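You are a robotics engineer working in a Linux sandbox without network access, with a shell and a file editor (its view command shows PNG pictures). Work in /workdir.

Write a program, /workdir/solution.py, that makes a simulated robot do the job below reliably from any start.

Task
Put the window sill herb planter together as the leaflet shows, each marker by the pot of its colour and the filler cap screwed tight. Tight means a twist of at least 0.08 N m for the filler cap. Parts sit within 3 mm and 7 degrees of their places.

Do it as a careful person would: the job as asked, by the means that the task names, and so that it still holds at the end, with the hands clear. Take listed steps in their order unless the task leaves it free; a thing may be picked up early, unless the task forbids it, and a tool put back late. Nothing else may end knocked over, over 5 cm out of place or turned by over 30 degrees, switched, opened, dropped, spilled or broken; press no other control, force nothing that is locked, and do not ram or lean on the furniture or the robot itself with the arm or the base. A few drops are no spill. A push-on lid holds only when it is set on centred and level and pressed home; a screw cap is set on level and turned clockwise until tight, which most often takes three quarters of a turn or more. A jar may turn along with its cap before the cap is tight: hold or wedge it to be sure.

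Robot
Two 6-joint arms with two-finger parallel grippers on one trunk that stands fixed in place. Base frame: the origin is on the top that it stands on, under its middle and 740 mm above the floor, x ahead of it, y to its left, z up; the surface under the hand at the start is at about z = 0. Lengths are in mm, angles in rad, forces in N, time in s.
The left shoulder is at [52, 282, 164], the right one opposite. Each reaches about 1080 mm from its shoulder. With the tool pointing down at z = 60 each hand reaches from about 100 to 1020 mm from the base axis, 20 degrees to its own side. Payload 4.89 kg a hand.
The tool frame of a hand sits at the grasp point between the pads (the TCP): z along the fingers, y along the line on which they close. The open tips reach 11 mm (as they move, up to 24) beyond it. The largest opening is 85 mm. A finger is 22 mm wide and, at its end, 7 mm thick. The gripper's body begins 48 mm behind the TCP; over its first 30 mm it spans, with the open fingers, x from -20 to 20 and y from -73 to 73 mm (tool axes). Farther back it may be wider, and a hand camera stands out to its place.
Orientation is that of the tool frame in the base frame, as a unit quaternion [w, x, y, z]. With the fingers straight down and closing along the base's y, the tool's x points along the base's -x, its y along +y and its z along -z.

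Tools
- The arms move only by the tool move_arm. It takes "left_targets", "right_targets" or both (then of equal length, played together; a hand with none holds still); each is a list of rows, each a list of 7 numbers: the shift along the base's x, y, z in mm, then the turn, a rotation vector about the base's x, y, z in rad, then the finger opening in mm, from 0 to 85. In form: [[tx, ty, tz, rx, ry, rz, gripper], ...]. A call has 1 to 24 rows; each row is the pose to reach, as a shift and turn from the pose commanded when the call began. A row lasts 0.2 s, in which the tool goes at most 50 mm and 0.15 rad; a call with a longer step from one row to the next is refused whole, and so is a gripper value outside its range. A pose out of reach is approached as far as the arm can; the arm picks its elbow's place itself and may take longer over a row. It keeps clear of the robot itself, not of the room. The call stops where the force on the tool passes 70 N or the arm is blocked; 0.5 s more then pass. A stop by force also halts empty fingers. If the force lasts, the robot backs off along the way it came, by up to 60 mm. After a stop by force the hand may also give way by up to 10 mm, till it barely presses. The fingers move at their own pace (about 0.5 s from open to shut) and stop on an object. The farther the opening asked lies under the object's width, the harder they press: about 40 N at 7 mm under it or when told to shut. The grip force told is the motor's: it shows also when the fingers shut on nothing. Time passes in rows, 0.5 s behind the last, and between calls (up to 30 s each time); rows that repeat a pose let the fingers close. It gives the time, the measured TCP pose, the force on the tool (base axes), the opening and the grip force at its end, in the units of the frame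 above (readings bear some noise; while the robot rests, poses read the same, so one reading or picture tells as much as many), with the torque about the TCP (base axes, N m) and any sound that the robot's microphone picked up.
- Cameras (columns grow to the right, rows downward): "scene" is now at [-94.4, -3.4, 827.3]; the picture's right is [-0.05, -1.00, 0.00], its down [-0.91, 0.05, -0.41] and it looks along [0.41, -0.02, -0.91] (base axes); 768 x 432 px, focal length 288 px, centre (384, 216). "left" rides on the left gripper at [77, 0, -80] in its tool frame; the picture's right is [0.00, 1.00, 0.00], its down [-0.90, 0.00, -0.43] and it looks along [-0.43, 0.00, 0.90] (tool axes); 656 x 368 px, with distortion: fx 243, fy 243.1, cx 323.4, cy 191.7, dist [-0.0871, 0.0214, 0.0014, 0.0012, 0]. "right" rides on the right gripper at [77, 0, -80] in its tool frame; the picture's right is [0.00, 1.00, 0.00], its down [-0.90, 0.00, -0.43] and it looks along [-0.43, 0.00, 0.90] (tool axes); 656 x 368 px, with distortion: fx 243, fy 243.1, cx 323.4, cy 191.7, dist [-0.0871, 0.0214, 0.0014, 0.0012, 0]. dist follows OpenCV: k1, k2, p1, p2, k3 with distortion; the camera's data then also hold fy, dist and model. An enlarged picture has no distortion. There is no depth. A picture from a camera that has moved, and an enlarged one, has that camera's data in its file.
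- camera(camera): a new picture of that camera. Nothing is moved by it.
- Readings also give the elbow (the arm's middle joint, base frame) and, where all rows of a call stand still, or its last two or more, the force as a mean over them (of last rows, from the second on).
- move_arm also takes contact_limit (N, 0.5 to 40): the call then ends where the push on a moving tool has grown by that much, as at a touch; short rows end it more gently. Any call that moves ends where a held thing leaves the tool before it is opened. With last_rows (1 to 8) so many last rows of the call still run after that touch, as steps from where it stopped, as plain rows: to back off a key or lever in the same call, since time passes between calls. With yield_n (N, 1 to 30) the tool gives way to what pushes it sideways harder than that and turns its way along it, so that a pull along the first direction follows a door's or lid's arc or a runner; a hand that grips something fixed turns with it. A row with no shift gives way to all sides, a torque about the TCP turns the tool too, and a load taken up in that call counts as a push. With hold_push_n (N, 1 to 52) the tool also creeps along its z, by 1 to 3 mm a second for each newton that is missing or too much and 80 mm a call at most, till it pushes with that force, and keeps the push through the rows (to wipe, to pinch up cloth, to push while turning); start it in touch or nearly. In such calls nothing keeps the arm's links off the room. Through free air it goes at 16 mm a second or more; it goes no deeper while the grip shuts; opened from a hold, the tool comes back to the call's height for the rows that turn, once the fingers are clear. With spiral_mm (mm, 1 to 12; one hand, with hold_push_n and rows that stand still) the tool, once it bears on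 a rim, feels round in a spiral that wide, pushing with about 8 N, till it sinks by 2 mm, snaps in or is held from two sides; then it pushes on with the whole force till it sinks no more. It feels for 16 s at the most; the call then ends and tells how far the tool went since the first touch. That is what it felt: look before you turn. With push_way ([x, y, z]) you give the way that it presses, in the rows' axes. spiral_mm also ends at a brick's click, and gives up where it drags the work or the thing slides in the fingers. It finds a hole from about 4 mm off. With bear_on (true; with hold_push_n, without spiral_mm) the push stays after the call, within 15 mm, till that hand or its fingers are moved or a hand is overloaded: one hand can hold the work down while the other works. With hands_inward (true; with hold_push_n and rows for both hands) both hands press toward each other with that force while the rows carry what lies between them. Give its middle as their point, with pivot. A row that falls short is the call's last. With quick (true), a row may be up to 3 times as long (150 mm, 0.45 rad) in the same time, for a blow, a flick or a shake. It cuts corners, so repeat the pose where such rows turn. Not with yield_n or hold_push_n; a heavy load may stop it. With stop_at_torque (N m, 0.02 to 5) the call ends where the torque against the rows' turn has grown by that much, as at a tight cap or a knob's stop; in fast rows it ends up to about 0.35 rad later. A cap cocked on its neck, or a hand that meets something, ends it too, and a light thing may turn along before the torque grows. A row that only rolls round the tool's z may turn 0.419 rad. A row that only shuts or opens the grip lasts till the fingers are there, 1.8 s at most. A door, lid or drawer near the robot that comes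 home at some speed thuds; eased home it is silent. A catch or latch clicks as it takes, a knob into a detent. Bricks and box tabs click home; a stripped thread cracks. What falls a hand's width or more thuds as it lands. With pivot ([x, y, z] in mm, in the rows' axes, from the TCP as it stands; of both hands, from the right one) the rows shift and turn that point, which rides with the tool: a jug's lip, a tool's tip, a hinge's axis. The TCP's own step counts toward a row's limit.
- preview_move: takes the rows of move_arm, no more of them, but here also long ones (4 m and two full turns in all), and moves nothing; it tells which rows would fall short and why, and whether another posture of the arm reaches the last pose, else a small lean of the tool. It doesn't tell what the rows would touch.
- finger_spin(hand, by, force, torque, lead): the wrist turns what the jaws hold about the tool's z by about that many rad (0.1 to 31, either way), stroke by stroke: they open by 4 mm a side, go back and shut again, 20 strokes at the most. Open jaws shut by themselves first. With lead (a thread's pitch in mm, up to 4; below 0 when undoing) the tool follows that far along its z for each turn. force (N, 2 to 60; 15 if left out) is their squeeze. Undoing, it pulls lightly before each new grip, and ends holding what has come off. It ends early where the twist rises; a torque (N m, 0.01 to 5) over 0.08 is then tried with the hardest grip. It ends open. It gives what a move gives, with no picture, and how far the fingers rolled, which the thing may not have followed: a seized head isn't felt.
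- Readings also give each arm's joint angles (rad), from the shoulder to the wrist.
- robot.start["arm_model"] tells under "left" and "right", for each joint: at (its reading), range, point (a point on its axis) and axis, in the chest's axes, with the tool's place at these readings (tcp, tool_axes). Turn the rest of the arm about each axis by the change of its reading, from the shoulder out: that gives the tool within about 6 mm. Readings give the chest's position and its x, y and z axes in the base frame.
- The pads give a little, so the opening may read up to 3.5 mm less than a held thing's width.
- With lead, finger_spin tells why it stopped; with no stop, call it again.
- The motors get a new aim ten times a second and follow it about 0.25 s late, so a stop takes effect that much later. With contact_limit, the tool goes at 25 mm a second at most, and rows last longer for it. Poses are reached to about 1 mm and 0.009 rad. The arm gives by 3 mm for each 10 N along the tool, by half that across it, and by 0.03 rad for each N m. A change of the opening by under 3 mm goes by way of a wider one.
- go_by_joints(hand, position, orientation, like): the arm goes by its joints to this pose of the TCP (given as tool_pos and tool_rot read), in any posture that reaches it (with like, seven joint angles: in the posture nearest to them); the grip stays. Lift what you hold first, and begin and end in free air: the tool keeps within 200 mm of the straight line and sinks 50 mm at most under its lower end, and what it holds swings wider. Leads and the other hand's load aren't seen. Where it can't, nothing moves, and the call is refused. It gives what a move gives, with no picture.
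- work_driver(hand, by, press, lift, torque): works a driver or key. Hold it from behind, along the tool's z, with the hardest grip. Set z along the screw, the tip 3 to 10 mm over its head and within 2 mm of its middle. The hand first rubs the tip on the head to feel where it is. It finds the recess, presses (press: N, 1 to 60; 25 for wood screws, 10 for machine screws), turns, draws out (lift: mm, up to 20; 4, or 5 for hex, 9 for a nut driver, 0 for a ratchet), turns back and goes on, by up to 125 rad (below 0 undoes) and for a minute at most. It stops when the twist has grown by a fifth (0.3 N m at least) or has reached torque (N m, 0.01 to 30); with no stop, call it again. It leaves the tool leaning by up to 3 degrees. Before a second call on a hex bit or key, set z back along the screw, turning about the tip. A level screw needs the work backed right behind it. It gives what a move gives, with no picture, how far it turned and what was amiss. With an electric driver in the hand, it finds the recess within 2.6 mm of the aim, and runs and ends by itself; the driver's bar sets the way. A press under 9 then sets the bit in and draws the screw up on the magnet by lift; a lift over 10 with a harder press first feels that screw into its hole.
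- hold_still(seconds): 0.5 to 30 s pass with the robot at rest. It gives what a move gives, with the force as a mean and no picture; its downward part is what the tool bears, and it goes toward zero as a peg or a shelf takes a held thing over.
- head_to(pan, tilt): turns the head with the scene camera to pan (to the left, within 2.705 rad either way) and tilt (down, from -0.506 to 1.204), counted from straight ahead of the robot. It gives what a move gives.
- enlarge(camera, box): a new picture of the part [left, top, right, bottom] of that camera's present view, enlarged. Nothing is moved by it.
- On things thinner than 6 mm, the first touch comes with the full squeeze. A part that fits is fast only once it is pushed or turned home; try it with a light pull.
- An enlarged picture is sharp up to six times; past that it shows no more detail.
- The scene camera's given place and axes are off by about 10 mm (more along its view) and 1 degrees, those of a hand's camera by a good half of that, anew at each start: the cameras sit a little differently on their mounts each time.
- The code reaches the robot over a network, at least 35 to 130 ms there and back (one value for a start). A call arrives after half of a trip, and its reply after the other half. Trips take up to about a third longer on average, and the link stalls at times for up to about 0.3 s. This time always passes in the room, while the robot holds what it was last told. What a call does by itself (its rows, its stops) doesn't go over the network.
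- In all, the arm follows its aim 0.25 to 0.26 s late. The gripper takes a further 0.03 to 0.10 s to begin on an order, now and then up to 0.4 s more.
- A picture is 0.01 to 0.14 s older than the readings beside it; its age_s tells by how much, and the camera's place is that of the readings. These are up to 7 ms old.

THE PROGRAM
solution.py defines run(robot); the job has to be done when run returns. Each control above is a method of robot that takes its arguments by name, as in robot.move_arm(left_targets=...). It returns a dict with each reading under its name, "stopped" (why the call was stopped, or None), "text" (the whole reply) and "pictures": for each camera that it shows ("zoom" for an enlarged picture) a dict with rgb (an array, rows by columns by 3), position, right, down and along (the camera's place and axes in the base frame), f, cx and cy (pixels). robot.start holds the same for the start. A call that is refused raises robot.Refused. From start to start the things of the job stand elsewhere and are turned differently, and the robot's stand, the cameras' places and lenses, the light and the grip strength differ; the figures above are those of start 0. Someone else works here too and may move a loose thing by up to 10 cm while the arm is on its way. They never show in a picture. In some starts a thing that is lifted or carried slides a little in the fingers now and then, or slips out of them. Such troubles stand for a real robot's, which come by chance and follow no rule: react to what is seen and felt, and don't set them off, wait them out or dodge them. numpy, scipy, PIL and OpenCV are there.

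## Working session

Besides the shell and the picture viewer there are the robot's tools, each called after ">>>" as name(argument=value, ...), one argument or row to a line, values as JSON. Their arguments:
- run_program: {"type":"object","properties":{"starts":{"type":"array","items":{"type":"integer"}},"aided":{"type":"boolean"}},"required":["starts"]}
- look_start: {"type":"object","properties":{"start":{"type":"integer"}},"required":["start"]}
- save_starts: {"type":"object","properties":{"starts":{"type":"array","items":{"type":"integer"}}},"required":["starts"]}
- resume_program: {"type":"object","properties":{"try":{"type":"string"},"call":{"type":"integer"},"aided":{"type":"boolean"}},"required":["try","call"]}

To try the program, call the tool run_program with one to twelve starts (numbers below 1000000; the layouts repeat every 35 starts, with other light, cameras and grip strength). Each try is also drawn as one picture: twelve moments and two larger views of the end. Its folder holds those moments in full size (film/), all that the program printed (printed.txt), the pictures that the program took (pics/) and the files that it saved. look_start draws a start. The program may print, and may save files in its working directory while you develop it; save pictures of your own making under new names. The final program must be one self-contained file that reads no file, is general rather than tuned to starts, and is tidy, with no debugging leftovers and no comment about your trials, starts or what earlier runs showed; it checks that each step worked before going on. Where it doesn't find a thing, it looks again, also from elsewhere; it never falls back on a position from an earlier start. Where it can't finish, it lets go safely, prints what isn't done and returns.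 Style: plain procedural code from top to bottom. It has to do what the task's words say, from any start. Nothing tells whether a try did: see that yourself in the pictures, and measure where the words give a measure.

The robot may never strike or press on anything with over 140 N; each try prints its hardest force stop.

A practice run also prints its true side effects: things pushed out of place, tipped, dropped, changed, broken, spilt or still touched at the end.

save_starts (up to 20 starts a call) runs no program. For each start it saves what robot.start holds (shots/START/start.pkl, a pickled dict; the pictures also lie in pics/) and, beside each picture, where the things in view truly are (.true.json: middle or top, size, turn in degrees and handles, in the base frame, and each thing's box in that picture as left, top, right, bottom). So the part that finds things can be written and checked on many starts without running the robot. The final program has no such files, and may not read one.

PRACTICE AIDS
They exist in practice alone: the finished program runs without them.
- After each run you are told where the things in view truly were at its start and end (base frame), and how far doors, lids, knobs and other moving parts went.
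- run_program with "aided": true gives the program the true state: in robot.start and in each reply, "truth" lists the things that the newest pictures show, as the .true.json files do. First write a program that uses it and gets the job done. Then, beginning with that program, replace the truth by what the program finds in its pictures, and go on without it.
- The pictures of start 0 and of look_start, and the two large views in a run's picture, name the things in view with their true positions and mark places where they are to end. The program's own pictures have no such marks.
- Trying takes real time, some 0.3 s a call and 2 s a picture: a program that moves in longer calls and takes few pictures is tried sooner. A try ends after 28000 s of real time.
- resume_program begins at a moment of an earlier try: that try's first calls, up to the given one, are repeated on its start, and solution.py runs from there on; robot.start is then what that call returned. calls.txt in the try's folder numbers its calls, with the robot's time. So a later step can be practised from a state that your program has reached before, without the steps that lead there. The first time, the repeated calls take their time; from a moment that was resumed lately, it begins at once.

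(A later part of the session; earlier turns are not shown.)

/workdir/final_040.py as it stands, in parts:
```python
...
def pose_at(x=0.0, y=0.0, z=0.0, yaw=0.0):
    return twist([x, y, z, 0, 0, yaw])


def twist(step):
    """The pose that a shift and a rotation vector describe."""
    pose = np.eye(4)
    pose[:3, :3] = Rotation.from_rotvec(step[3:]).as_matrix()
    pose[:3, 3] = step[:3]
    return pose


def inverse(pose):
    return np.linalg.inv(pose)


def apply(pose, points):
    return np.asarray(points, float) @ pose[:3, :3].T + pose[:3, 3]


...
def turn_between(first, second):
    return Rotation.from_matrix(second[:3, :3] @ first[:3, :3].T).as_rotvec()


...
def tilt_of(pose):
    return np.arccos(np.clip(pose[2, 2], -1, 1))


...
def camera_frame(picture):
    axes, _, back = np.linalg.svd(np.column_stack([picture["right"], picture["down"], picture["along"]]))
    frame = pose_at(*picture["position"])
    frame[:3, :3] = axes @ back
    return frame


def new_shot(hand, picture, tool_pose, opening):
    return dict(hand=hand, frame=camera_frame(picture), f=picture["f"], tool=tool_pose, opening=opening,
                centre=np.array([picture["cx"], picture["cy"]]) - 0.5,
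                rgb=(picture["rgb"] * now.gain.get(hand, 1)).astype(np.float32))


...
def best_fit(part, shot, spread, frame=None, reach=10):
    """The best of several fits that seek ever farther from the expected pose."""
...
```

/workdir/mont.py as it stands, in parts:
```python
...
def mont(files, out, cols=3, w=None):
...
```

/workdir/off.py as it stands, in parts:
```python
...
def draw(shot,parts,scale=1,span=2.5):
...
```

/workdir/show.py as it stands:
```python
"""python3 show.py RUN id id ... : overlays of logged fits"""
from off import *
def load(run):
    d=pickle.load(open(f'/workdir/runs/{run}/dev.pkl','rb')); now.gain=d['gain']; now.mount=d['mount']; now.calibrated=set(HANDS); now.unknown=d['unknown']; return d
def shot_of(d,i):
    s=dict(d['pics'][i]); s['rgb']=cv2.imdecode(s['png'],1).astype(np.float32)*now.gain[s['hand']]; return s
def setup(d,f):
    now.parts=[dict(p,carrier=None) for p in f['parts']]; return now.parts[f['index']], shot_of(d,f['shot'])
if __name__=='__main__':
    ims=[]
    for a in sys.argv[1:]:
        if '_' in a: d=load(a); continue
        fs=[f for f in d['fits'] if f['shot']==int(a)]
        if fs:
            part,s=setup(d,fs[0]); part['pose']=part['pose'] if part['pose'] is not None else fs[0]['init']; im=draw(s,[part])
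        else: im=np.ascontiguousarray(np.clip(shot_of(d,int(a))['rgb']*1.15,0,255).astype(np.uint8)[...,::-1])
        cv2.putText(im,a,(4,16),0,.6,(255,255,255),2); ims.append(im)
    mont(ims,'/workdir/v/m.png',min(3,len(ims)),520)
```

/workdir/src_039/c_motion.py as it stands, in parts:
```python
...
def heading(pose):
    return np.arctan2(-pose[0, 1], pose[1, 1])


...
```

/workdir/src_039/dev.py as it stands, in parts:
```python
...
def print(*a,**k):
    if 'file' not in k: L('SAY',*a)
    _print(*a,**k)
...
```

>>> resume_program(
  try="040_start25",
  call=418,
  aided=true,
)

```text
start 25: the program crashed; ended at 469 s after 1 calls; force stops 0; side effects: hp cup1 is still touched; picture: runs/044_start25/film.png
truly, at the start (base frame, mm): planter trough middle [397.0, -15.0, 33.0], turned -108.0 degrees; planter lid middle [176.0, 85.0, 13.0], turned -99.0 degrees; wick cup middle [426.0, 233.0, 30.0], turned -108.0 degrees; basil pot middle [278.0, 356.0, 51.0], turned 6.0 degrees; basil marker middle [375.0, -296.0, 30.0], turned -86.0 degrees; sage pot middle [310.0, 193.0, 51.0], turned -64.0 degrees; sage marker middle [379.0, -351.0, 30.0], turned -86.0 degrees; wick cup middle [457.0, 348.0, 30.0], turned 139.0 degrees; chives pot middle [358.0, 337.0, 54.0], turned 161.0 degrees; chives marker middle [371.0, -241.0, 30.0], turned -86.0 degrees; gauge tube middle [433.0, -257.0, 49.0], turned -86.0 degrees; float stick middle [438.0, -326.0, 56.0], turned -86.0 degrees; filler cap middle [305.0, -226.0, 8.0], turned -152.0 degrees; door panel middle [296.0, 497.0, 74.0], turned -90.0 degrees; parts holder middle [405.0, -294.0, 14.0], turned -86.0 degrees; panel holder middle [261.0, 497.0, 14.0], turned -90.0 degrees
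truly, at the end (base frame, mm): planter trough middle [398.0, -15.0, 33.0], turned -108.0 degrees; planter lid middle [398.0, -15.0, 72.0], turned -108.0 degrees; wick cup middle [393.0, -62.0, 57.0], turned -145.0 degrees; basil pot middle [278.0, 356.0, 51.0], turned 6.0 degrees; basil marker middle [375.0, -296.0, 30.0], turned -86.0 degrees; wick cup middle [442.0, 96.0, 116.0], turned 70.0 degrees; sage pot middle [310.0, 193.0, 51.0], turned -64.0 degrees; sage marker middle [379.0, -351.0, 30.0], turned -86.0 degrees; wick cup middle [417.0, 10.0, 57.0], turned 26.0 degrees; chives pot middle [358.0, 337.0, 54.0], turned 161.0 degrees; chives marker middle [371.0, -241.0, 30.0], turned -86.0 degrees; gauge tube middle [388.0, -130.0, 60.0], turned -112.0 degrees; float stick middle [387.0, -131.0, 72.0], turned -87.0 degrees; filler cap middle [346.0, -117.0, 80.0], turned -162.0 degrees; leaflet middle [627.0, 61.0, 133.0], turned -90.0 degrees; parts holder middle [405.0, -294.0, 14.0], turned -86.0 degrees
Traceback (most recent call last):
  File "solution.py", line 4, in run
    print(r["left_tool_pos"], r["left_tool_rot"], r["left_width"])
          ~^^^^^^^^^^^^^^^^^
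KeyError: 'left_tool_pos'
```

```bash
cd /workdir; ls runs/04[234]_start25/pics; for r in 042 043 044; do python3 - <<EOF
import glob,json
for f in glob.glob('runs/${r}_start25/pics/*.true.json'):
    j=json.load(open(f)); j=j if isinstance(j,list) else j['things']
    print(f,[t for t in j if t['name']=='wick cup' and t['centre'][2]>70])
EOF
done; cat > solution.py <<'EOF'
def run(robot):
    r = robot.hold_still(seconds=0.5)
    print(r["left_tool_pos"], r["left_tool_rot"], r["left_width"])
    r = robot.enlarge(camera="left", box=[0, 0, 656, 368])
    for t in r["truth"]:
        if t["name"] == "wick cup" and t["centre"][2] > 70:
            print(t)
EOF
```

```text
runs/042_start25/pics:
311_zoom.json
311_zoom.png
312_zoom.json
312_zoom.png

runs/043_start25/pics:
321_zoom.json
321_zoom.png
322_zoom.json
322_zoom.png

runs/044_start25/pics:
460_zoom.json
460_zoom.png
461_zoom.json
461_zoom.png
```

>>> resume_program(
  try="040_start25",
  call=277,
  aided=true,
)

```text
start 25: the program ran to its end; ended at 357 s after 2 calls; force stops 0; side effects: hp cup1 is still touched; picture: runs/045_start25/film.png
truly, at the start (base frame, mm): planter trough middle [397.0, -15.0, 33.0], turned -108.0 degrees; planter lid middle [176.0, 85.0, 13.0], turned -99.0 degrees; wick cup middle [426.0, 233.0, 30.0], turned -108.0 degrees; basil pot middle [278.0, 356.0, 51.0], turned 6.0 degrees; basil marker middle [375.0, -296.0, 30.0], turned -86.0 degrees; sage pot middle [310.0, 193.0, 51.0], turned -64.0 degrees; sage marker middle [379.0, -351.0, 30.0], turned -86.0 degrees; wick cup middle [457.0, 348.0, 30.0], turned 139.0 degrees; chives pot middle [358.0, 337.0, 54.0], turned 161.0 degrees; chives marker middle [371.0, -241.0, 30.0], turned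 -86.0 degrees; gauge tube middle [433.0, -257.0, 49.0], turned -86.0 degrees; float stick middle [438.0, -326.0, 56.0], turned -86.0 degrees; filler cap middle [305.0, -226.0, 8.0], turned -152.0 degrees; door panel middle [296.0, 497.0, 74.0], turned -90.0 degrees; parts holder middle [405.0, -294.0, 14.0], turned -86.0 degrees; panel holder middle [261.0, 497.0, 14.0], turned -90.0 degrees
truly, at the end (base frame, mm): planter trough middle [398.0, -15.0, 33.0], turned -108.0 degrees; planter lid middle [398.0, -15.0, 72.0], turned -108.0 degrees; wick cup middle [393.0, -62.0, 57.0], turned -145.0 degrees; basil pot middle [278.0, 356.0, 51.0], turned 6.0 degrees; basil marker middle [375.0, -296.0, 30.0], turned -86.0 degrees; wick cup middle [441.0, 87.0, 132.0], turned 72.0 degrees; sage pot middle [310.0, 193.0, 51.0], turned -64.0 degrees; sage marker middle [379.0, -351.0, 30.0], turned -86.0 degrees; wick cup middle [417.0, 10.0, 57.0], turned 26.0 degrees; chives pot middle [358.0, 337.0, 54.0], turned 161.0 degrees; chives marker middle [371.0, -241.0, 30.0], turned -86.0 degrees; gauge tube middle [388.0, -130.0, 60.0], turned -112.0 degrees; float stick middle [387.0, -131.0, 72.0], turned -87.0 degrees; filler cap middle [346.0, -117.0, 80.0], turned -162.0 degrees; leaflet middle [627.0, 61.0, 133.0], turned -90.0 degrees; parts holder middle [405.0, -294.0, 14.0], turned -86.0 degrees
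[440.5, 89.0, 161.5] [-0.278, -0.634, 0.669, -0.272] 49.7
{'name': 'wick cup', 'centre': [441.0, 87.0, 132.0], 'size': [52.0, 52.0, 59.0], 'yaw': 72.0, 'tilt': 4, 'foot_top_z': [101.0, 164.0]}
```

>>> resume_program(
  try="040_start25",
  call=285,
  aided=true,
)

```text
start 25: the program ran to its end; ended at 365 s after 2 calls; force stops 0; side effects: hp cup1 is still touched; picture: runs/046_start25/film.png
truly, at the start (base frame, mm): planter trough middle [397.0, -15.0, 33.0], turned -108.0 degrees; planter lid middle [176.0, 85.0, 13.0], turned -99.0 degrees; wick cup middle [426.0, 233.0, 30.0], turned -108.0 degrees; basil pot middle [278.0, 356.0, 51.0], turned 6.0 degrees; basil marker middle [375.0, -296.0, 30.0], turned -86.0 degrees; sage pot middle [310.0, 193.0, 51.0], turned -64.0 degrees; sage marker middle [379.0, -351.0, 30.0], turned -86.0 degrees; wick cup middle [457.0, 348.0, 30.0], turned 139.0 degrees; chives pot middle [358.0, 337.0, 54.0], turned 161.0 degrees; chives marker middle [371.0, -241.0, 30.0], turned -86.0 degrees; gauge tube middle [433.0, -257.0, 49.0], turned -86.0 degrees; float stick middle [438.0, -326.0, 56.0], turned -86.0 degrees; filler cap middle [305.0, -226.0, 8.0], turned -152.0 degrees; door panel middle [296.0, 497.0, 74.0], turned -90.0 degrees; parts holder middle [405.0, -294.0, 14.0], turned -86.0 degrees; panel holder middle [261.0, 497.0, 14.0], turned -90.0 degrees
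truly, at the end (base frame, mm): planter trough middle [398.0, -15.0, 33.0], turned -108.0 degrees; planter lid middle [398.0, -15.0, 72.0], turned -108.0 degrees; wick cup middle [393.0, -62.0, 57.0], turned -145.0 degrees; basil pot middle [278.0, 356.0, 51.0], turned 6.0 degrees; basil marker middle [375.0, -296.0, 30.0], turned -86.0 degrees; wick cup middle [442.0, 96.0, 120.0], turned 72.0 degrees; sage pot middle [310.0, 193.0, 51.0], turned -64.0 degrees; sage marker middle [379.0, -351.0, 30.0], turned -86.0 degrees; wick cup middle [417.0, 10.0, 57.0], turned 26.0 degrees; chives pot middle [358.0, 337.0, 54.0], turned 161.0 degrees; chives marker middle [371.0, -241.0, 30.0], turned -86.0 degrees; gauge tube middle [388.0, -130.0, 60.0], turned -112.0 degrees; float stick middle [387.0, -131.0, 72.0], turned -87.0 degrees; filler cap middle [346.0, -117.0, 80.0], turned -162.0 degrees; leaflet middle [627.0, 61.0, 133.0], turned -90.0 degrees; parts holder middle [405.0, -294.0, 14.0], turned -86.0 degrees
[441.9, 88.7, 148.2] [-0.165, -0.67, 0.705, -0.162] 49.7
{'name': 'wick cup', 'centre': [442.0, 96.0, 120.0], 'size': [52.0, 52.0, 59.0], 'yaw': 72.0, 'tilt': 15, 'foot_top_z': [83.0, 157.0]}
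```

```bash
cd /workdir; cp final_040.py solution.py; cat > t_cup.py <<'EOF'
from show import *
exec(open('/workdir/src/c_motion.py').read()+open('/workdir/src/d_job.py').read())
d=load('041_start25')
f=[f for f in d['fits'] if f['shot']==58][0]
part,s58=setup(d,f); part['pose']=f['init']
place_=inverse(s58['tool'])@s58['frame']
offset0=inverse(s58['tool'])@f['init']
def shot_from(n,run='040_start25'):
    j=json.load(open(f'runs/{run}/pics/{n}_zoom.json')); j['rgb']=cv2.imread(f'runs/{run}/pics/{n}_zoom.png')[...,::-1]
    return new_shot('left',j,camera_frame(j)@inverse(place_),49.7)
if __name__=='__main__':
    ims=[draw(s58,[part])]
    s=shot_from(310); part['pose']=s['tool']@offset0; print('init',part['pose'][:3,3],np.degrees(tilt_of(part['pose'])))
    ims.append(draw(s,[part]))
    pivot=pose_at(*apply(part['pose'],(0,0,52)),heading(s['tool'])); spread=[0.4,0.3,5,0.01,0.08,0]
    slips=[(0,0,0,0,0)]+[(0,0,z,0,0) for z in(6,-6,-12,-18,-24)]+[(x,0,0,0,0) for x in(-4,4)]+[(0,0,-3,0,t) for t in(-.2,.2,-.4,.4)]
    res=[]
    for slip in slips:
        frame=pivot@twist([*slip,0]); slid=dict(part,self=part,pose=frame@inverse(pivot)@part['pose'])
        p,q=best_fit(slid,s,spread,frame,7); res.append((q,p)); print(slip,round(q,2),apply(p,[0,0,29.5]),turn_between(part['pose'],p)*57.3)
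    for q,p in [res[0]]+sorted(res,key=lambda r:-r[0])[:3]:
        ims.append(draw(s,[dict(part,self=part,pose=p)]))
    mont(ims,'v/m.png',3,520)
EOF
python3 t_cup.py
```

```text
init [440.78  83.67 103.81] 0.6056701585286949
(0, 0, 0, 0, 0) 0.51 [439.27  78.88 150.25] [-19.46   0.79  -0.04]
(0, 0, 6, 0, 0) 0.52 [439.19  79.03 150.03] [-19.07   0.87  -0.03]
(0, 0, -6, 0, 0) 0.25 [440.25  83.1  132.09] [-1.57  0.04 -0.  ]
(0, 0, -12, 0, 0) 0.39 [440.36  79.16 122.47] [-17.34   0.96   0.01]
(0, 0, -18, 0, 0) 0.43 [440.59  79.37 121.84] [-16.38   1.     0.  ]
(0, 0, -24, 0, 0) 0.43 [440.55  79.57 121.47] [-15.77   0.88   0.01]
(-4, 0, 0, 0, 0) 0.1 [440.56  81.67 134.65] [ 5.3  -0.31 -0.01]
(4, 0, 0, 0, 0) 0.66 [440.45  86.71 131.75] [-6.36  0.26 -0.  ]
(0, 0, -3, 0, -0.2) 0.28 [440.5   89.19 133.58] [14.51 -0.58  0.02]
(0, 0, -3, 0, 0.2) 0.51 [439.57  81.78 146.4 ] [-12.13   0.4    0.08]
(0, 0, -3, 0, -0.4) 0.3 [440.87  91.19 133.51] [22.18 -1.01  0.01]
(0, 0, -3, 0, 0.4) 0.34 [439.22  75.91 138.31] [-18.49   0.86   0.01]
```

View /workdir/v/m.png

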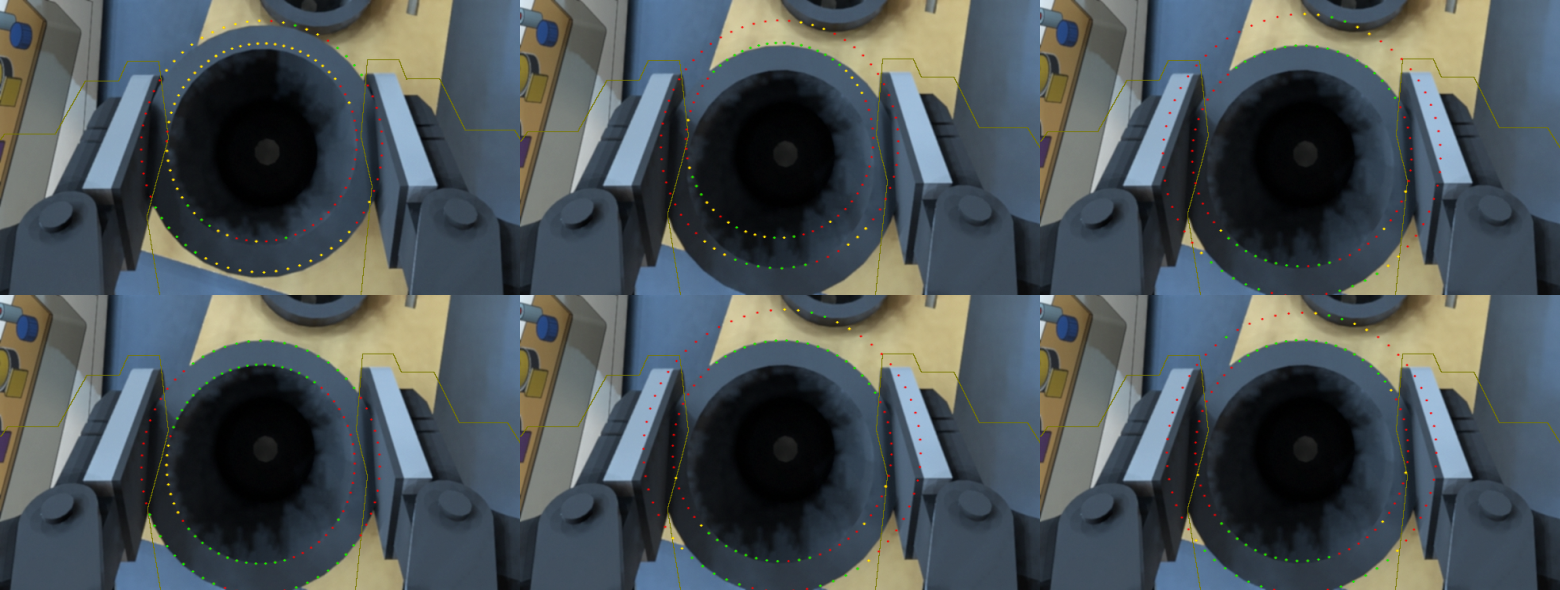

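```bash
cd /workdir && wc -l src/*.py && cat src/c_motion.py
```

```text
  210 src/a_shapes.py
  374 src/b_vision.py
  318 src/c_motion.py
  726 src/d_job.py
   84 src/dev.py
 1712 total


# ---------------------------------------------------------------- moving

POINTING_DOWN = np.diag([-1.0, 1.0, -1.0, 1.0])
SIDE = {"left": 1, "right": -1}
OTHER = {"left": "right", "right": "left"}
ARM_BASE = {hand: np.array([60.0, 420.0 * side]) for hand, side in SIDE.items()}
MAST = np.array([10.0, 0.0])
WRIST, WRIST_OFFSET = (0, 0, -242), 134
SHOULDER_HEIGHT, SHOULDER_RADIUS, SHOULDER_LENGTH = 164, 80, 200


def note(reply):
    """Keeps a reply's readings and lets carried parts follow their carriers."""
    now.readings.update(reply)
    follow_carriers()
    return reply


def follow_carriers():
    for part in now.parts:
        carrier = part["carrier"]
        if carrier is not None:
            base = tool(carrier) if in_hand(part) else carrier["pose"]
            part["pose"] = None if base is None else base @ part["offset"]


def attach(part, carrier, offset=None):
    part.update(carrier=carrier, offset=offset)
    follow_carriers()


def held_by(hand):
    return next((part for part in now.parts if part["carrier"] == hand), None)


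def in_hand(part):
    return isinstance(part["carrier"], str)


def tool(hand):
    pose = pose_at(*now.readings[hand + "_tool_pos"])
    pose[:3, :3] = Rotation.from_quat(np.roll(now.readings[hand + "_tool_rot"], -1)).as_matrix()
    return pose


def opening_of(hand):
    return now.readings[hand + "_width"]


def hand_pose(point, yaw, lean=0.0):
    """The tool pointing down; at yaw 0 its camera is on the robot's side, and a lean moves the wrist away from it."""
    return pose_at(*point, yaw) @ twist([0, 0, 0, 0, lean, 0]) @ POINTING_DOWN


def heading(pose):
    return np.arctan2(-pose[0, 1], pose[1, 1])


def wrist_spot(hand, pose):
    return apply(pose, WRIST)[:2] - ARM_BASE[hand]


def middle_yaw(hand, pose):
    """The yaw at which the last joint stands in the middle of its range."""
    x, y = wrist_spot(hand, pose)
    return np.arctan2(y, x) + SIDE[hand] * np.arcsin(WRIST_OFFSET / max(np.hypot(x, y), 200))


def wrist_turn(hand, pose):
    return wrap(heading(pose) - middle_yaw(hand, pose))


def swing(hand, pose):
    """How far the arm is turned outward about its base."""
    return SIDE[hand] * middle_yaw(hand, pose)


def swing_limit(hand):
    """The swing at which the shoulder, which sweeps low round the arm's base, comes close to a tall part."""
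    limits = [np.pi]
    for part in now.parts:
        if part["pose"] is not None and not in_hand(part):
            x, y, z = ((skin(part) - [*ARM_BASE[hand], SHOULDER_HEIGHT]) * [1, SIDE[hand], 1]).T
            swept = (abs(z) < SHOULDER_RADIUS) & (np.hypot(x, y) < SHOULDER_LENGTH)
            room = np.sqrt(SHOULDER_RADIUS ** 2 - z[swept] ** 2) + 10
            limits += list(np.arctan2(x, -y)[swept] - np.arcsin(np.minimum(room / np.hypot(x, y)[swept], 1)))
    return max(min(limits), now.first_swing[hand], swing(hand, now.aim[hand]))


def held_back(hand, pose):
    """The pose, swung inward about the arm's base as far as the shoulder needs."""
    base, excess = pose_at(*ARM_BASE[hand]), max(swing(hand, pose) - swing_limit(hand), 0)
    return base @ pose_at(yaw=-SIDE[hand] * excess) @ inverse(base) @ pose


def between(hand, first, last, stride=45.0):
    """Poses from the first to the last, turning the way that the wrist has room for."""
    yaws = [middle_yaw(hand, pose) + wrist_turn(hand, pose) for pose in (first, last)]
    leans = [turn_between(POINTING_DOWN, pose_at(yaw=-yaw) @ pose) for yaw, pose in zip(yaws, (first, last))]
    ends = np.array([[*pose[:3, 3], yaw, *lean] for pose, yaw, lean in zip((first, last), yaws, leans)])
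    turn = abs(yaws[1] - yaws[0]) + np.linalg.norm(leans[1] - leans[0])
    count = max(1, int(np.ceil(max(distance(first, last) / stride, turn / 0.14))))
    return [pose_at(*row[:4]) @ twist([0, 0, 0, *row[4:]]) @ POINTING_DOWN for row in np.linspace(*ends, count + 1)[1:]]


def rows_for(hand, poses):
    rows, turn = [], np.zeros(3)
    for pose in poses:
        short = turn_between(now.aim[hand], pose)
        long = short * (1 - 2 * np.pi / max(np.linalg.norm(short), 1e-9))
        turn = short if np.linalg.norm(short - turn) < np.linalg.norm(long - turn) + 1e-6 or not short.any() else long
        rows.append([float(value) for value in (*(pose[:3, 3] - now.aim[hand][:3, 3]), *turn, now.grip[hand])])
    return rows


def in_reach(hand, poses):
    keys = [poses[int(round(index))] for index in np.linspace(0, len(poses) - 1, min(len(poses), 24))]
    return "every row is in reach" in now.robot.preview_move(**{hand + "_targets": rows_for(hand, keys)})["text"]


def follow(hand, poses, **options):
    """Moves through the poses; tells whether it was stopped on the way."""
    for first in range(0, len(poses), 21):
        stretch = poses[first:first + 21]
        reply = note(now.robot.move_arm(**{hand + "_targets": rows_for(hand, stretch)}, **options))
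        off = distance(tool(hand), stretch[-1]) + 150 * np.linalg.norm(turn_between(tool(hand), stretch[-1]))
        now.aim[hand] = tool(hand) if reply["stopped"] or off > 7 or "hold_push_n" in options else stretch[-1]
        check_hold(hand)
        if reply["stopped"]:
            return True
        if off > 15 and "hold_push_n" not in options:
            raise Trouble(f"the {hand} hand fell short of its way")
    return False


def check_hold(hand):
    part = held_by(hand)
    if part is not None and opening_of(hand) < 2.5:
        attach(part, None)
        part["pose"] = None
        raise Trouble(f"the {part['kind']} left the fingers")


def move(hand, poses):
    if follow(hand, poses):
        raise Trouble(f"the {hand} hand was stopped: {now.readings['stopped']}")


def set_grip(hand, opening):
    now.grip[hand] = opening
    follow(hand, [now.aim[hand]] * 2)


def rise(hand, height):
    move(hand, between(hand, now.aim[hand], shifted(now.aim[hand], z=height)))


def feel_down(hand, depth, force, stride=4.0):
    """Lowers the hand by the depth or until it touches; tells whether it touched."""
    poses = between(hand, now.aim[hand], shifted(now.aim[hand], z=-depth), stride)
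    return follow(hand, poses, contact_limit=force)


def settle(hand, goal, point=(0, 0, 0), within=0.6):
    """Moves to the goal, then corrects until a point of the tool frame is where the goal puts it."""
    move(hand, between(hand, now.aim[hand], goal, stride=25))
    correct(hand, goal, point, within)


def correct(hand, goal, point=(0, 0, 0), within=0.6):
    for _ in range(3):
        miss = apply(goal, point) - apply(tool(hand), point)
        if abs(miss[:2]).max() < within and abs(miss[2]) < 2 * within:
            return
        move(hand, [shifted(now.aim[hand], *miss)])


def skyline(skipped):
    """The height of everything on the table, widened by a safety margin."""
    height = now.unknown.copy()
    for part in now.parts:
        if part["pose"] is not None and part is not skipped and not in_hand(part):
            points = skin(part)
            np.maximum.at(height, room_cells(points), points[:, 2])
    return cv2.dilate(height, cv2.getStructuringElement(cv2.MORPH_ELLIPSE, (7, 7)))


def room_cells(points):
    return tuple(np.clip(np.rint((points[..., k] - axis[0]) / 10).astype(int), 0, len(axis) - 1)
                 for k, axis in enumerate((ROOM_X, ROOM_Y)))


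def route(hand, goal, stops=()):
    """Poses up from where the hand is, over everything on the way, past the stops and down to the goal."""
    start, load = now.aim[hand], held_by(hand)
    bulk = [box_corners(box) for box in hand_boxes(opening_of(hand) if load else now.grip[hand])]
    bulk = np.vstack(bulk + ([apply(load["offset"], own_skin(load)[::3])] if load else []))
    stops = [shifted(stop, z=-stop[2, 3]) for stop in (start, *stops, goal)]
    across = [pose for first, last in zip(stops, stops[1:]) for pose in between(hand, first, last)]
    swept = np.array([apply(pose, bulk) for pose in stops[:1] + across])
    level = max((np.maximum(skyline(load)[room_cells(swept)], 115) + 20 - swept[..., 2]).max(), goal[2, 3])
    up = between(hand, start, shifted(stops[0], z=level)) if start[2, 3] < level - 1 else []
    heights = np.linspace(max(start[2, 3], level), level, len(across) + 1)[1:]
    corners = [start] + up + [shifted(pose, z=z) for pose, z in zip(across, heights)] + [goal]
    return [pose for first, last in zip(corners, corners[1:]) for pose in between(hand, first, last, stride=48)]


def intrusion(hand, poses, part):
    """How deeply the held part cuts into the room that the mast and the arms' shoulders need."""
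    load, depth = apply(part["offset"], own_skin(part)[::3]), 0.0
    for pose in poses:
        pans = {hand: middle_yaw(hand, pose), OTHER[hand]: middle_yaw(OTHER[hand], now.aim[OTHER[hand]])}
        posts = [MAST] + [ARM_BASE[arm] + out * SIDE[arm] * np.array([np.sin(pan), -np.cos(pan)])
                          for arm, pan in pans.items() for out in (0, 70, 140)]
        depth += max(90 - np.linalg.norm(apply(pose, load)[:, None, :2] - posts, axis=2).min(), 0)
    return depth


def leans_out(pose):
    """Tells whether the wrist leans away from the robot into room that was not seen to be free."""
    wrist = apply(pose, WRIST)
    return wrist[0] > max(pose[0, 3] + 30, 450) and skyline(None)[room_cells(wrist)] >= ROOM_Z[-1]


def open_route(hand, goal):
    """A route to the goal that the arm can follow, or None; a long load is turned where it has room."""
    if leans_out(goal):
        return None
    detour = [hand_pose([350, 130 * SIDE[hand], 0], heading(goal))]
    turn_in_the_middle = [hand_pose([330, 0, 0], heading(pose)) for pose in (now.aim[hand], goal)]
    routes = (route(hand, goal, stops) for stops in ([], detour, turn_in_the_middle))
    load = held_by(hand)
    if load is not None and load["kind"] == "lid":
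        routes = sorted(routes, key=lambda poses: intrusion(hand, poses, load))
    limit = swing_limit(hand) + 0.02
    return next((poses for poses in routes
                 if all(swing(hand, pose) < limit for pose in poses) and in_reach(hand, poses)), None)


def travel(hand, goal):
    make_room_for(hand)
    poses = open_route(hand, goal)
    if poses is None:
        raise Trouble(f"the {hand} arm finds no way")
    now.busy.add(hand)
    move(hand, poses)


def make_room_for(hand):
    for other in now.busy - {hand}:
        park(other)


def park(hand):
    """Moves the hand out of the other's way: outward or, where its shoulder has no room for that, upward."""
    rest = held_back(hand, hand_pose([350, 470 * SIDE[hand], 340], 0))
    raised = shifted(rest, z=np.interp(abs(rest[1, 3]), (330, 470), (300, 0)))
    move(hand, (open_route(hand, rest) or route(hand, rest)) + between(hand, rest, raised))
    now.busy.discard(hand)


def obstacles_near(point, skipped):
    """Clouds of points on the things round a point, each with how much a touch would matter."""
    solid = now.unknown[..., None] >= ROOM_Z
    inner = cv2.erode(solid.astype(np.uint8), np.ones((3, 3), np.uint8)) & np.roll(solid, -1, axis=2)
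    unknown = np.argwhere(solid & (inner == 0)) * 10.0 + [ROOM_X[0], ROOM_Y[0], 10]
    clouds = [(skin(part), 1.0) for part in now.parts if part["pose"] is not None and part is not skipped]
    clouds.append((unknown, 0.3))
    clouds = [(cloud[np.linalg.norm(cloud[:, :2] - point[:2], axis=1) < 230], weight) for cloud, weight in clouds]
    return [(cloud.astype(np.float32), weight) for cloud, weight in clouds if len(cloud)]


def crowding(pose, opening, obstacles):
    """A cost that grows as the hand in this pose comes close to things, or its body to the table."""
    boxes = hand_boxes(opening)
    middles, halves = boxes.mean(axis=1), (boxes[:, 1] - boxes[:, 0]) / 2
    cost = 6 * max(8 - (apply(pose, middles[8:])[:, 2] - halves[8:] @ abs(pose[2, :3])).min(), 0)
    for cloud, weight in obstacles:
        points = apply(inverse(pose), cloud)
        points = points[(abs(points[:, 0]) < 115) & (abs(points[:, 1]) < 95) & (points[:, 2] < 45)]
        if len(points):
            gaps = abs(points[:, None] - middles) - halves
            gap = (np.linalg.norm(np.maximum(gaps, 0), axis=2) + np.minimum(gaps.max(axis=2), 0)).min()
            cost += weight * (max(16 - gap, 0) ** 2 / 25 + 6 * max(3 - gap, 0))
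    return cost


def strain(hand, pose):
    """A cost that grows as the pose comes close to the limits of the arm."""
    reach = np.linalg.norm(wrist_spot(hand, pose))
    turn = abs(wrist_turn(hand, pose))
    across = max(-SIDE[hand] * apply(pose, WRIST)[1] - 100, 0)
    return (turn ** 2 / 3 + 300 * max(turn - 2.7, 0)
            + max(275 - reach, 0) ** 2 / 100 + max(reach - 500, 0) / 20 + across / 4)


def shoot(hand, points=None):
    """A picture from the hand's camera, enlarged on the points if there are any."""
    low, high = (0, 0), VIEW_SIZE
    if points is not None:
        lens = now.lens[hand]
        seen = apply(inverse(tool(hand) @ lens["place"] @ now.mount[hand]), points)
        flat = (seen[:, :2] / np.maximum(seen[:, 2:], 20)).clip(-1.5, 1.5)
        spread = (flat ** 2).sum(axis=1, keepdims=True)
        bent = flat * (1 + lens["dist"][0] * spread + lens["dist"][1] * spread ** 2)
        pixels = bent * lens["f"] + [lens["cx"], lens["cy"]]
        low = (pixels.min(axis=0) - 10).clip(0, VIEW_SIZE - SMALLEST_VIEW)
        high = np.maximum(pixels.max(axis=0) + 10, low + SMALLEST_VIEW).clip(0, VIEW_SIZE)
    reply = note(now.robot.enlarge(camera=hand, box=[int(value) for value in (*low, *high)]))
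    return new_shot(hand, reply["pictures"]["zoom"], tool(hand), opening_of(hand))


def surroundings(part, margin):
    """The corners of a box round the part."""
    points = skin(part)
    return box_corners(np.array([points.min(axis=0) - [margin, margin, 0], points.max(axis=0) + [margin, margin, 0]]))
```

```bash
cd /workdir && cat t_cup.py && cat t_hold.py && cat ed.py
```

```text
from show import *
exec(open('/workdir/src/c_motion.py').read()+open('/workdir/src/d_job.py').read())
d=load('041_start25')
f=[f for f in d['fits'] if f['shot']==58][0]
part,s58=setup(d,f); part['pose']=f['init']
place_=inverse(s58['tool'])@s58['frame']
offset0=inverse(s58['tool'])@f['init']
def shot_from(n,run='040_start25'):
    j=json.load(open(f'runs/{run}/pics/{n}_zoom.json')); j['rgb']=cv2.imread(f'runs/{run}/pics/{n}_zoom.png')[...,::-1]
    return new_shot('left',j,camera_frame(j)@inverse(place_),49.7)
if __name__=='__main__':
    ims=[draw(s58,[part])]
    s=shot_from(310); part['pose']=s['tool']@offset0; print('init',part['pose'][:3,3],np.degrees(tilt_of(part['pose'])))
    ims.append(draw(s,[part]))
    pivot=pose_at(*apply(part['pose'],(0,0,52)),heading(s['tool'])); spread=[0.4,0.3,5,0.01,0.08,0]
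    slips=[(0,0,0,0,0)]+[(0,0,z,0,0) for z in(6,-6,-12,-18,-24)]+[(x,0,0,0,0) for x in(-4,4)]+[(0,0,-3,0,t) for t in(-.2,.2,-.4,.4)]
    res=[]
    for slip in slips:
        frame=pivot@twist([*slip,0]); slid=dict(part,self=part,pose=frame@inverse(pivot)@part['pose'])
        p,q=best_fit(slid,s,spread,frame,7); res.append((q,p)); print(slip,round(q,2),apply(p,[0,0,29.5]),turn_between(part['pose'],p)*57.3)
    for q,p in [res[0]]+sorted(res,key=lambda r:-r[0])[:3]:
        ims.append(draw(s,[dict(part,self=part,pose=p)]))
    mont(ims,'v/m.png',3,520)
"""offline: near fit against far fits, for logged in-hand measurements"""
from show import *
import glob
def job(run):
    try: d=load(run)
    except Exception as e: return []
    out=[]
    for f in d['fits']:
        if f['tag']!='hold' or f.get('spot') is None: continue
        part,s=setup(d,f); part['pose']=f['init']
        T=s['tool']; heading=np.arctan2(-T[0,1],T[1,1])
        pivot=pose_at(*apply(part['pose'],f['spot']),heading)
        sides=part['kind']=='lid' or 'marker' in part['kind']
        spread=[3,1,5,.05,.08,.05] if part['kind']=='lid' else [0.4,0.3,5,0.01,0.08,0.01*sides]
        ts=[t for t in f['truth'] if t['name']==NAME.get(part['kind'],part['kind'])]
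        if not ts: continue
        t=min(ts,key=lambda t:np.linalg.norm(np.array(t['centre'])-part['pose'][:3,3]))
        res=[fit(part,[s],spread,pivot,1)]
        for span in(3.5,7):
            pose=fit(part,[s],spread,pivot,span)[0]
            res.append(fit(part,[s],spread,pose@inverse(part['pose'])@pivot,2.5,pose))
        def desc(p):
            pts=skin(dict(kind=part['kind'],pose=p)); c=(pts.min(0)+pts.max(0))/2
            return [np.linalg.norm(c[:2]-t['centre'][:2]),pts[:,2].min()-t['foot_top_z'][0],np.degrees(tilt_of(p))-t['tilt'],np.linalg.norm(turn_between(p,part['pose']))]
        out.append(dict(run=run,id=f['shot'],kind=part['kind'],init=desc(part['pose']),res=[desc(p)+[q] for p,q in res],tt=t['tilt']))
    return out
if __name__=='__main__':
    from multiprocessing import Pool
    runs=[p.split('/')[1] for p in sorted(glob.glob('runs/0[23]*/dev.pkl')) if p.split('/')[1][:3]>='022']
    with Pool(2) as P: R=[x for o in P.map(job,runs,1) for x in o]
    pickle.dump(R,open('t_hold.pkl','wb')); print(len(R))
def sub(name, old, new, count=1):
    p=f'/workdir/src/{name}.py'; s=open(p).read()
    assert s.count(old)>=1, ('missing', old[:60])
    assert count!=1 or s.count(old)==1, ('multiple', old[:60])
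    open(p,'w').write(s.replace(old,new))
def fn(name, func, new):
    import re
    p=f'/workdir/src/{name}.py'; s=open(p).read()
    m=re.search(r'^def '+func+r'\(.*?(?=^\S|\Z)', s[:], re.S|re.M) 
    start=s.index('def '+func+'('); rest=s[start:]; lines=rest.split('\n'); k=1
    while k<len(lines) and (lines[k]=='' or lines[k][0]==' '): k+=1
    while lines[k-1]=='': k-=1
    end=start+len('\n'.join(lines[:k]))
    open(p,'w').write(s[:start]+new.strip('\n')+s[end:])
```

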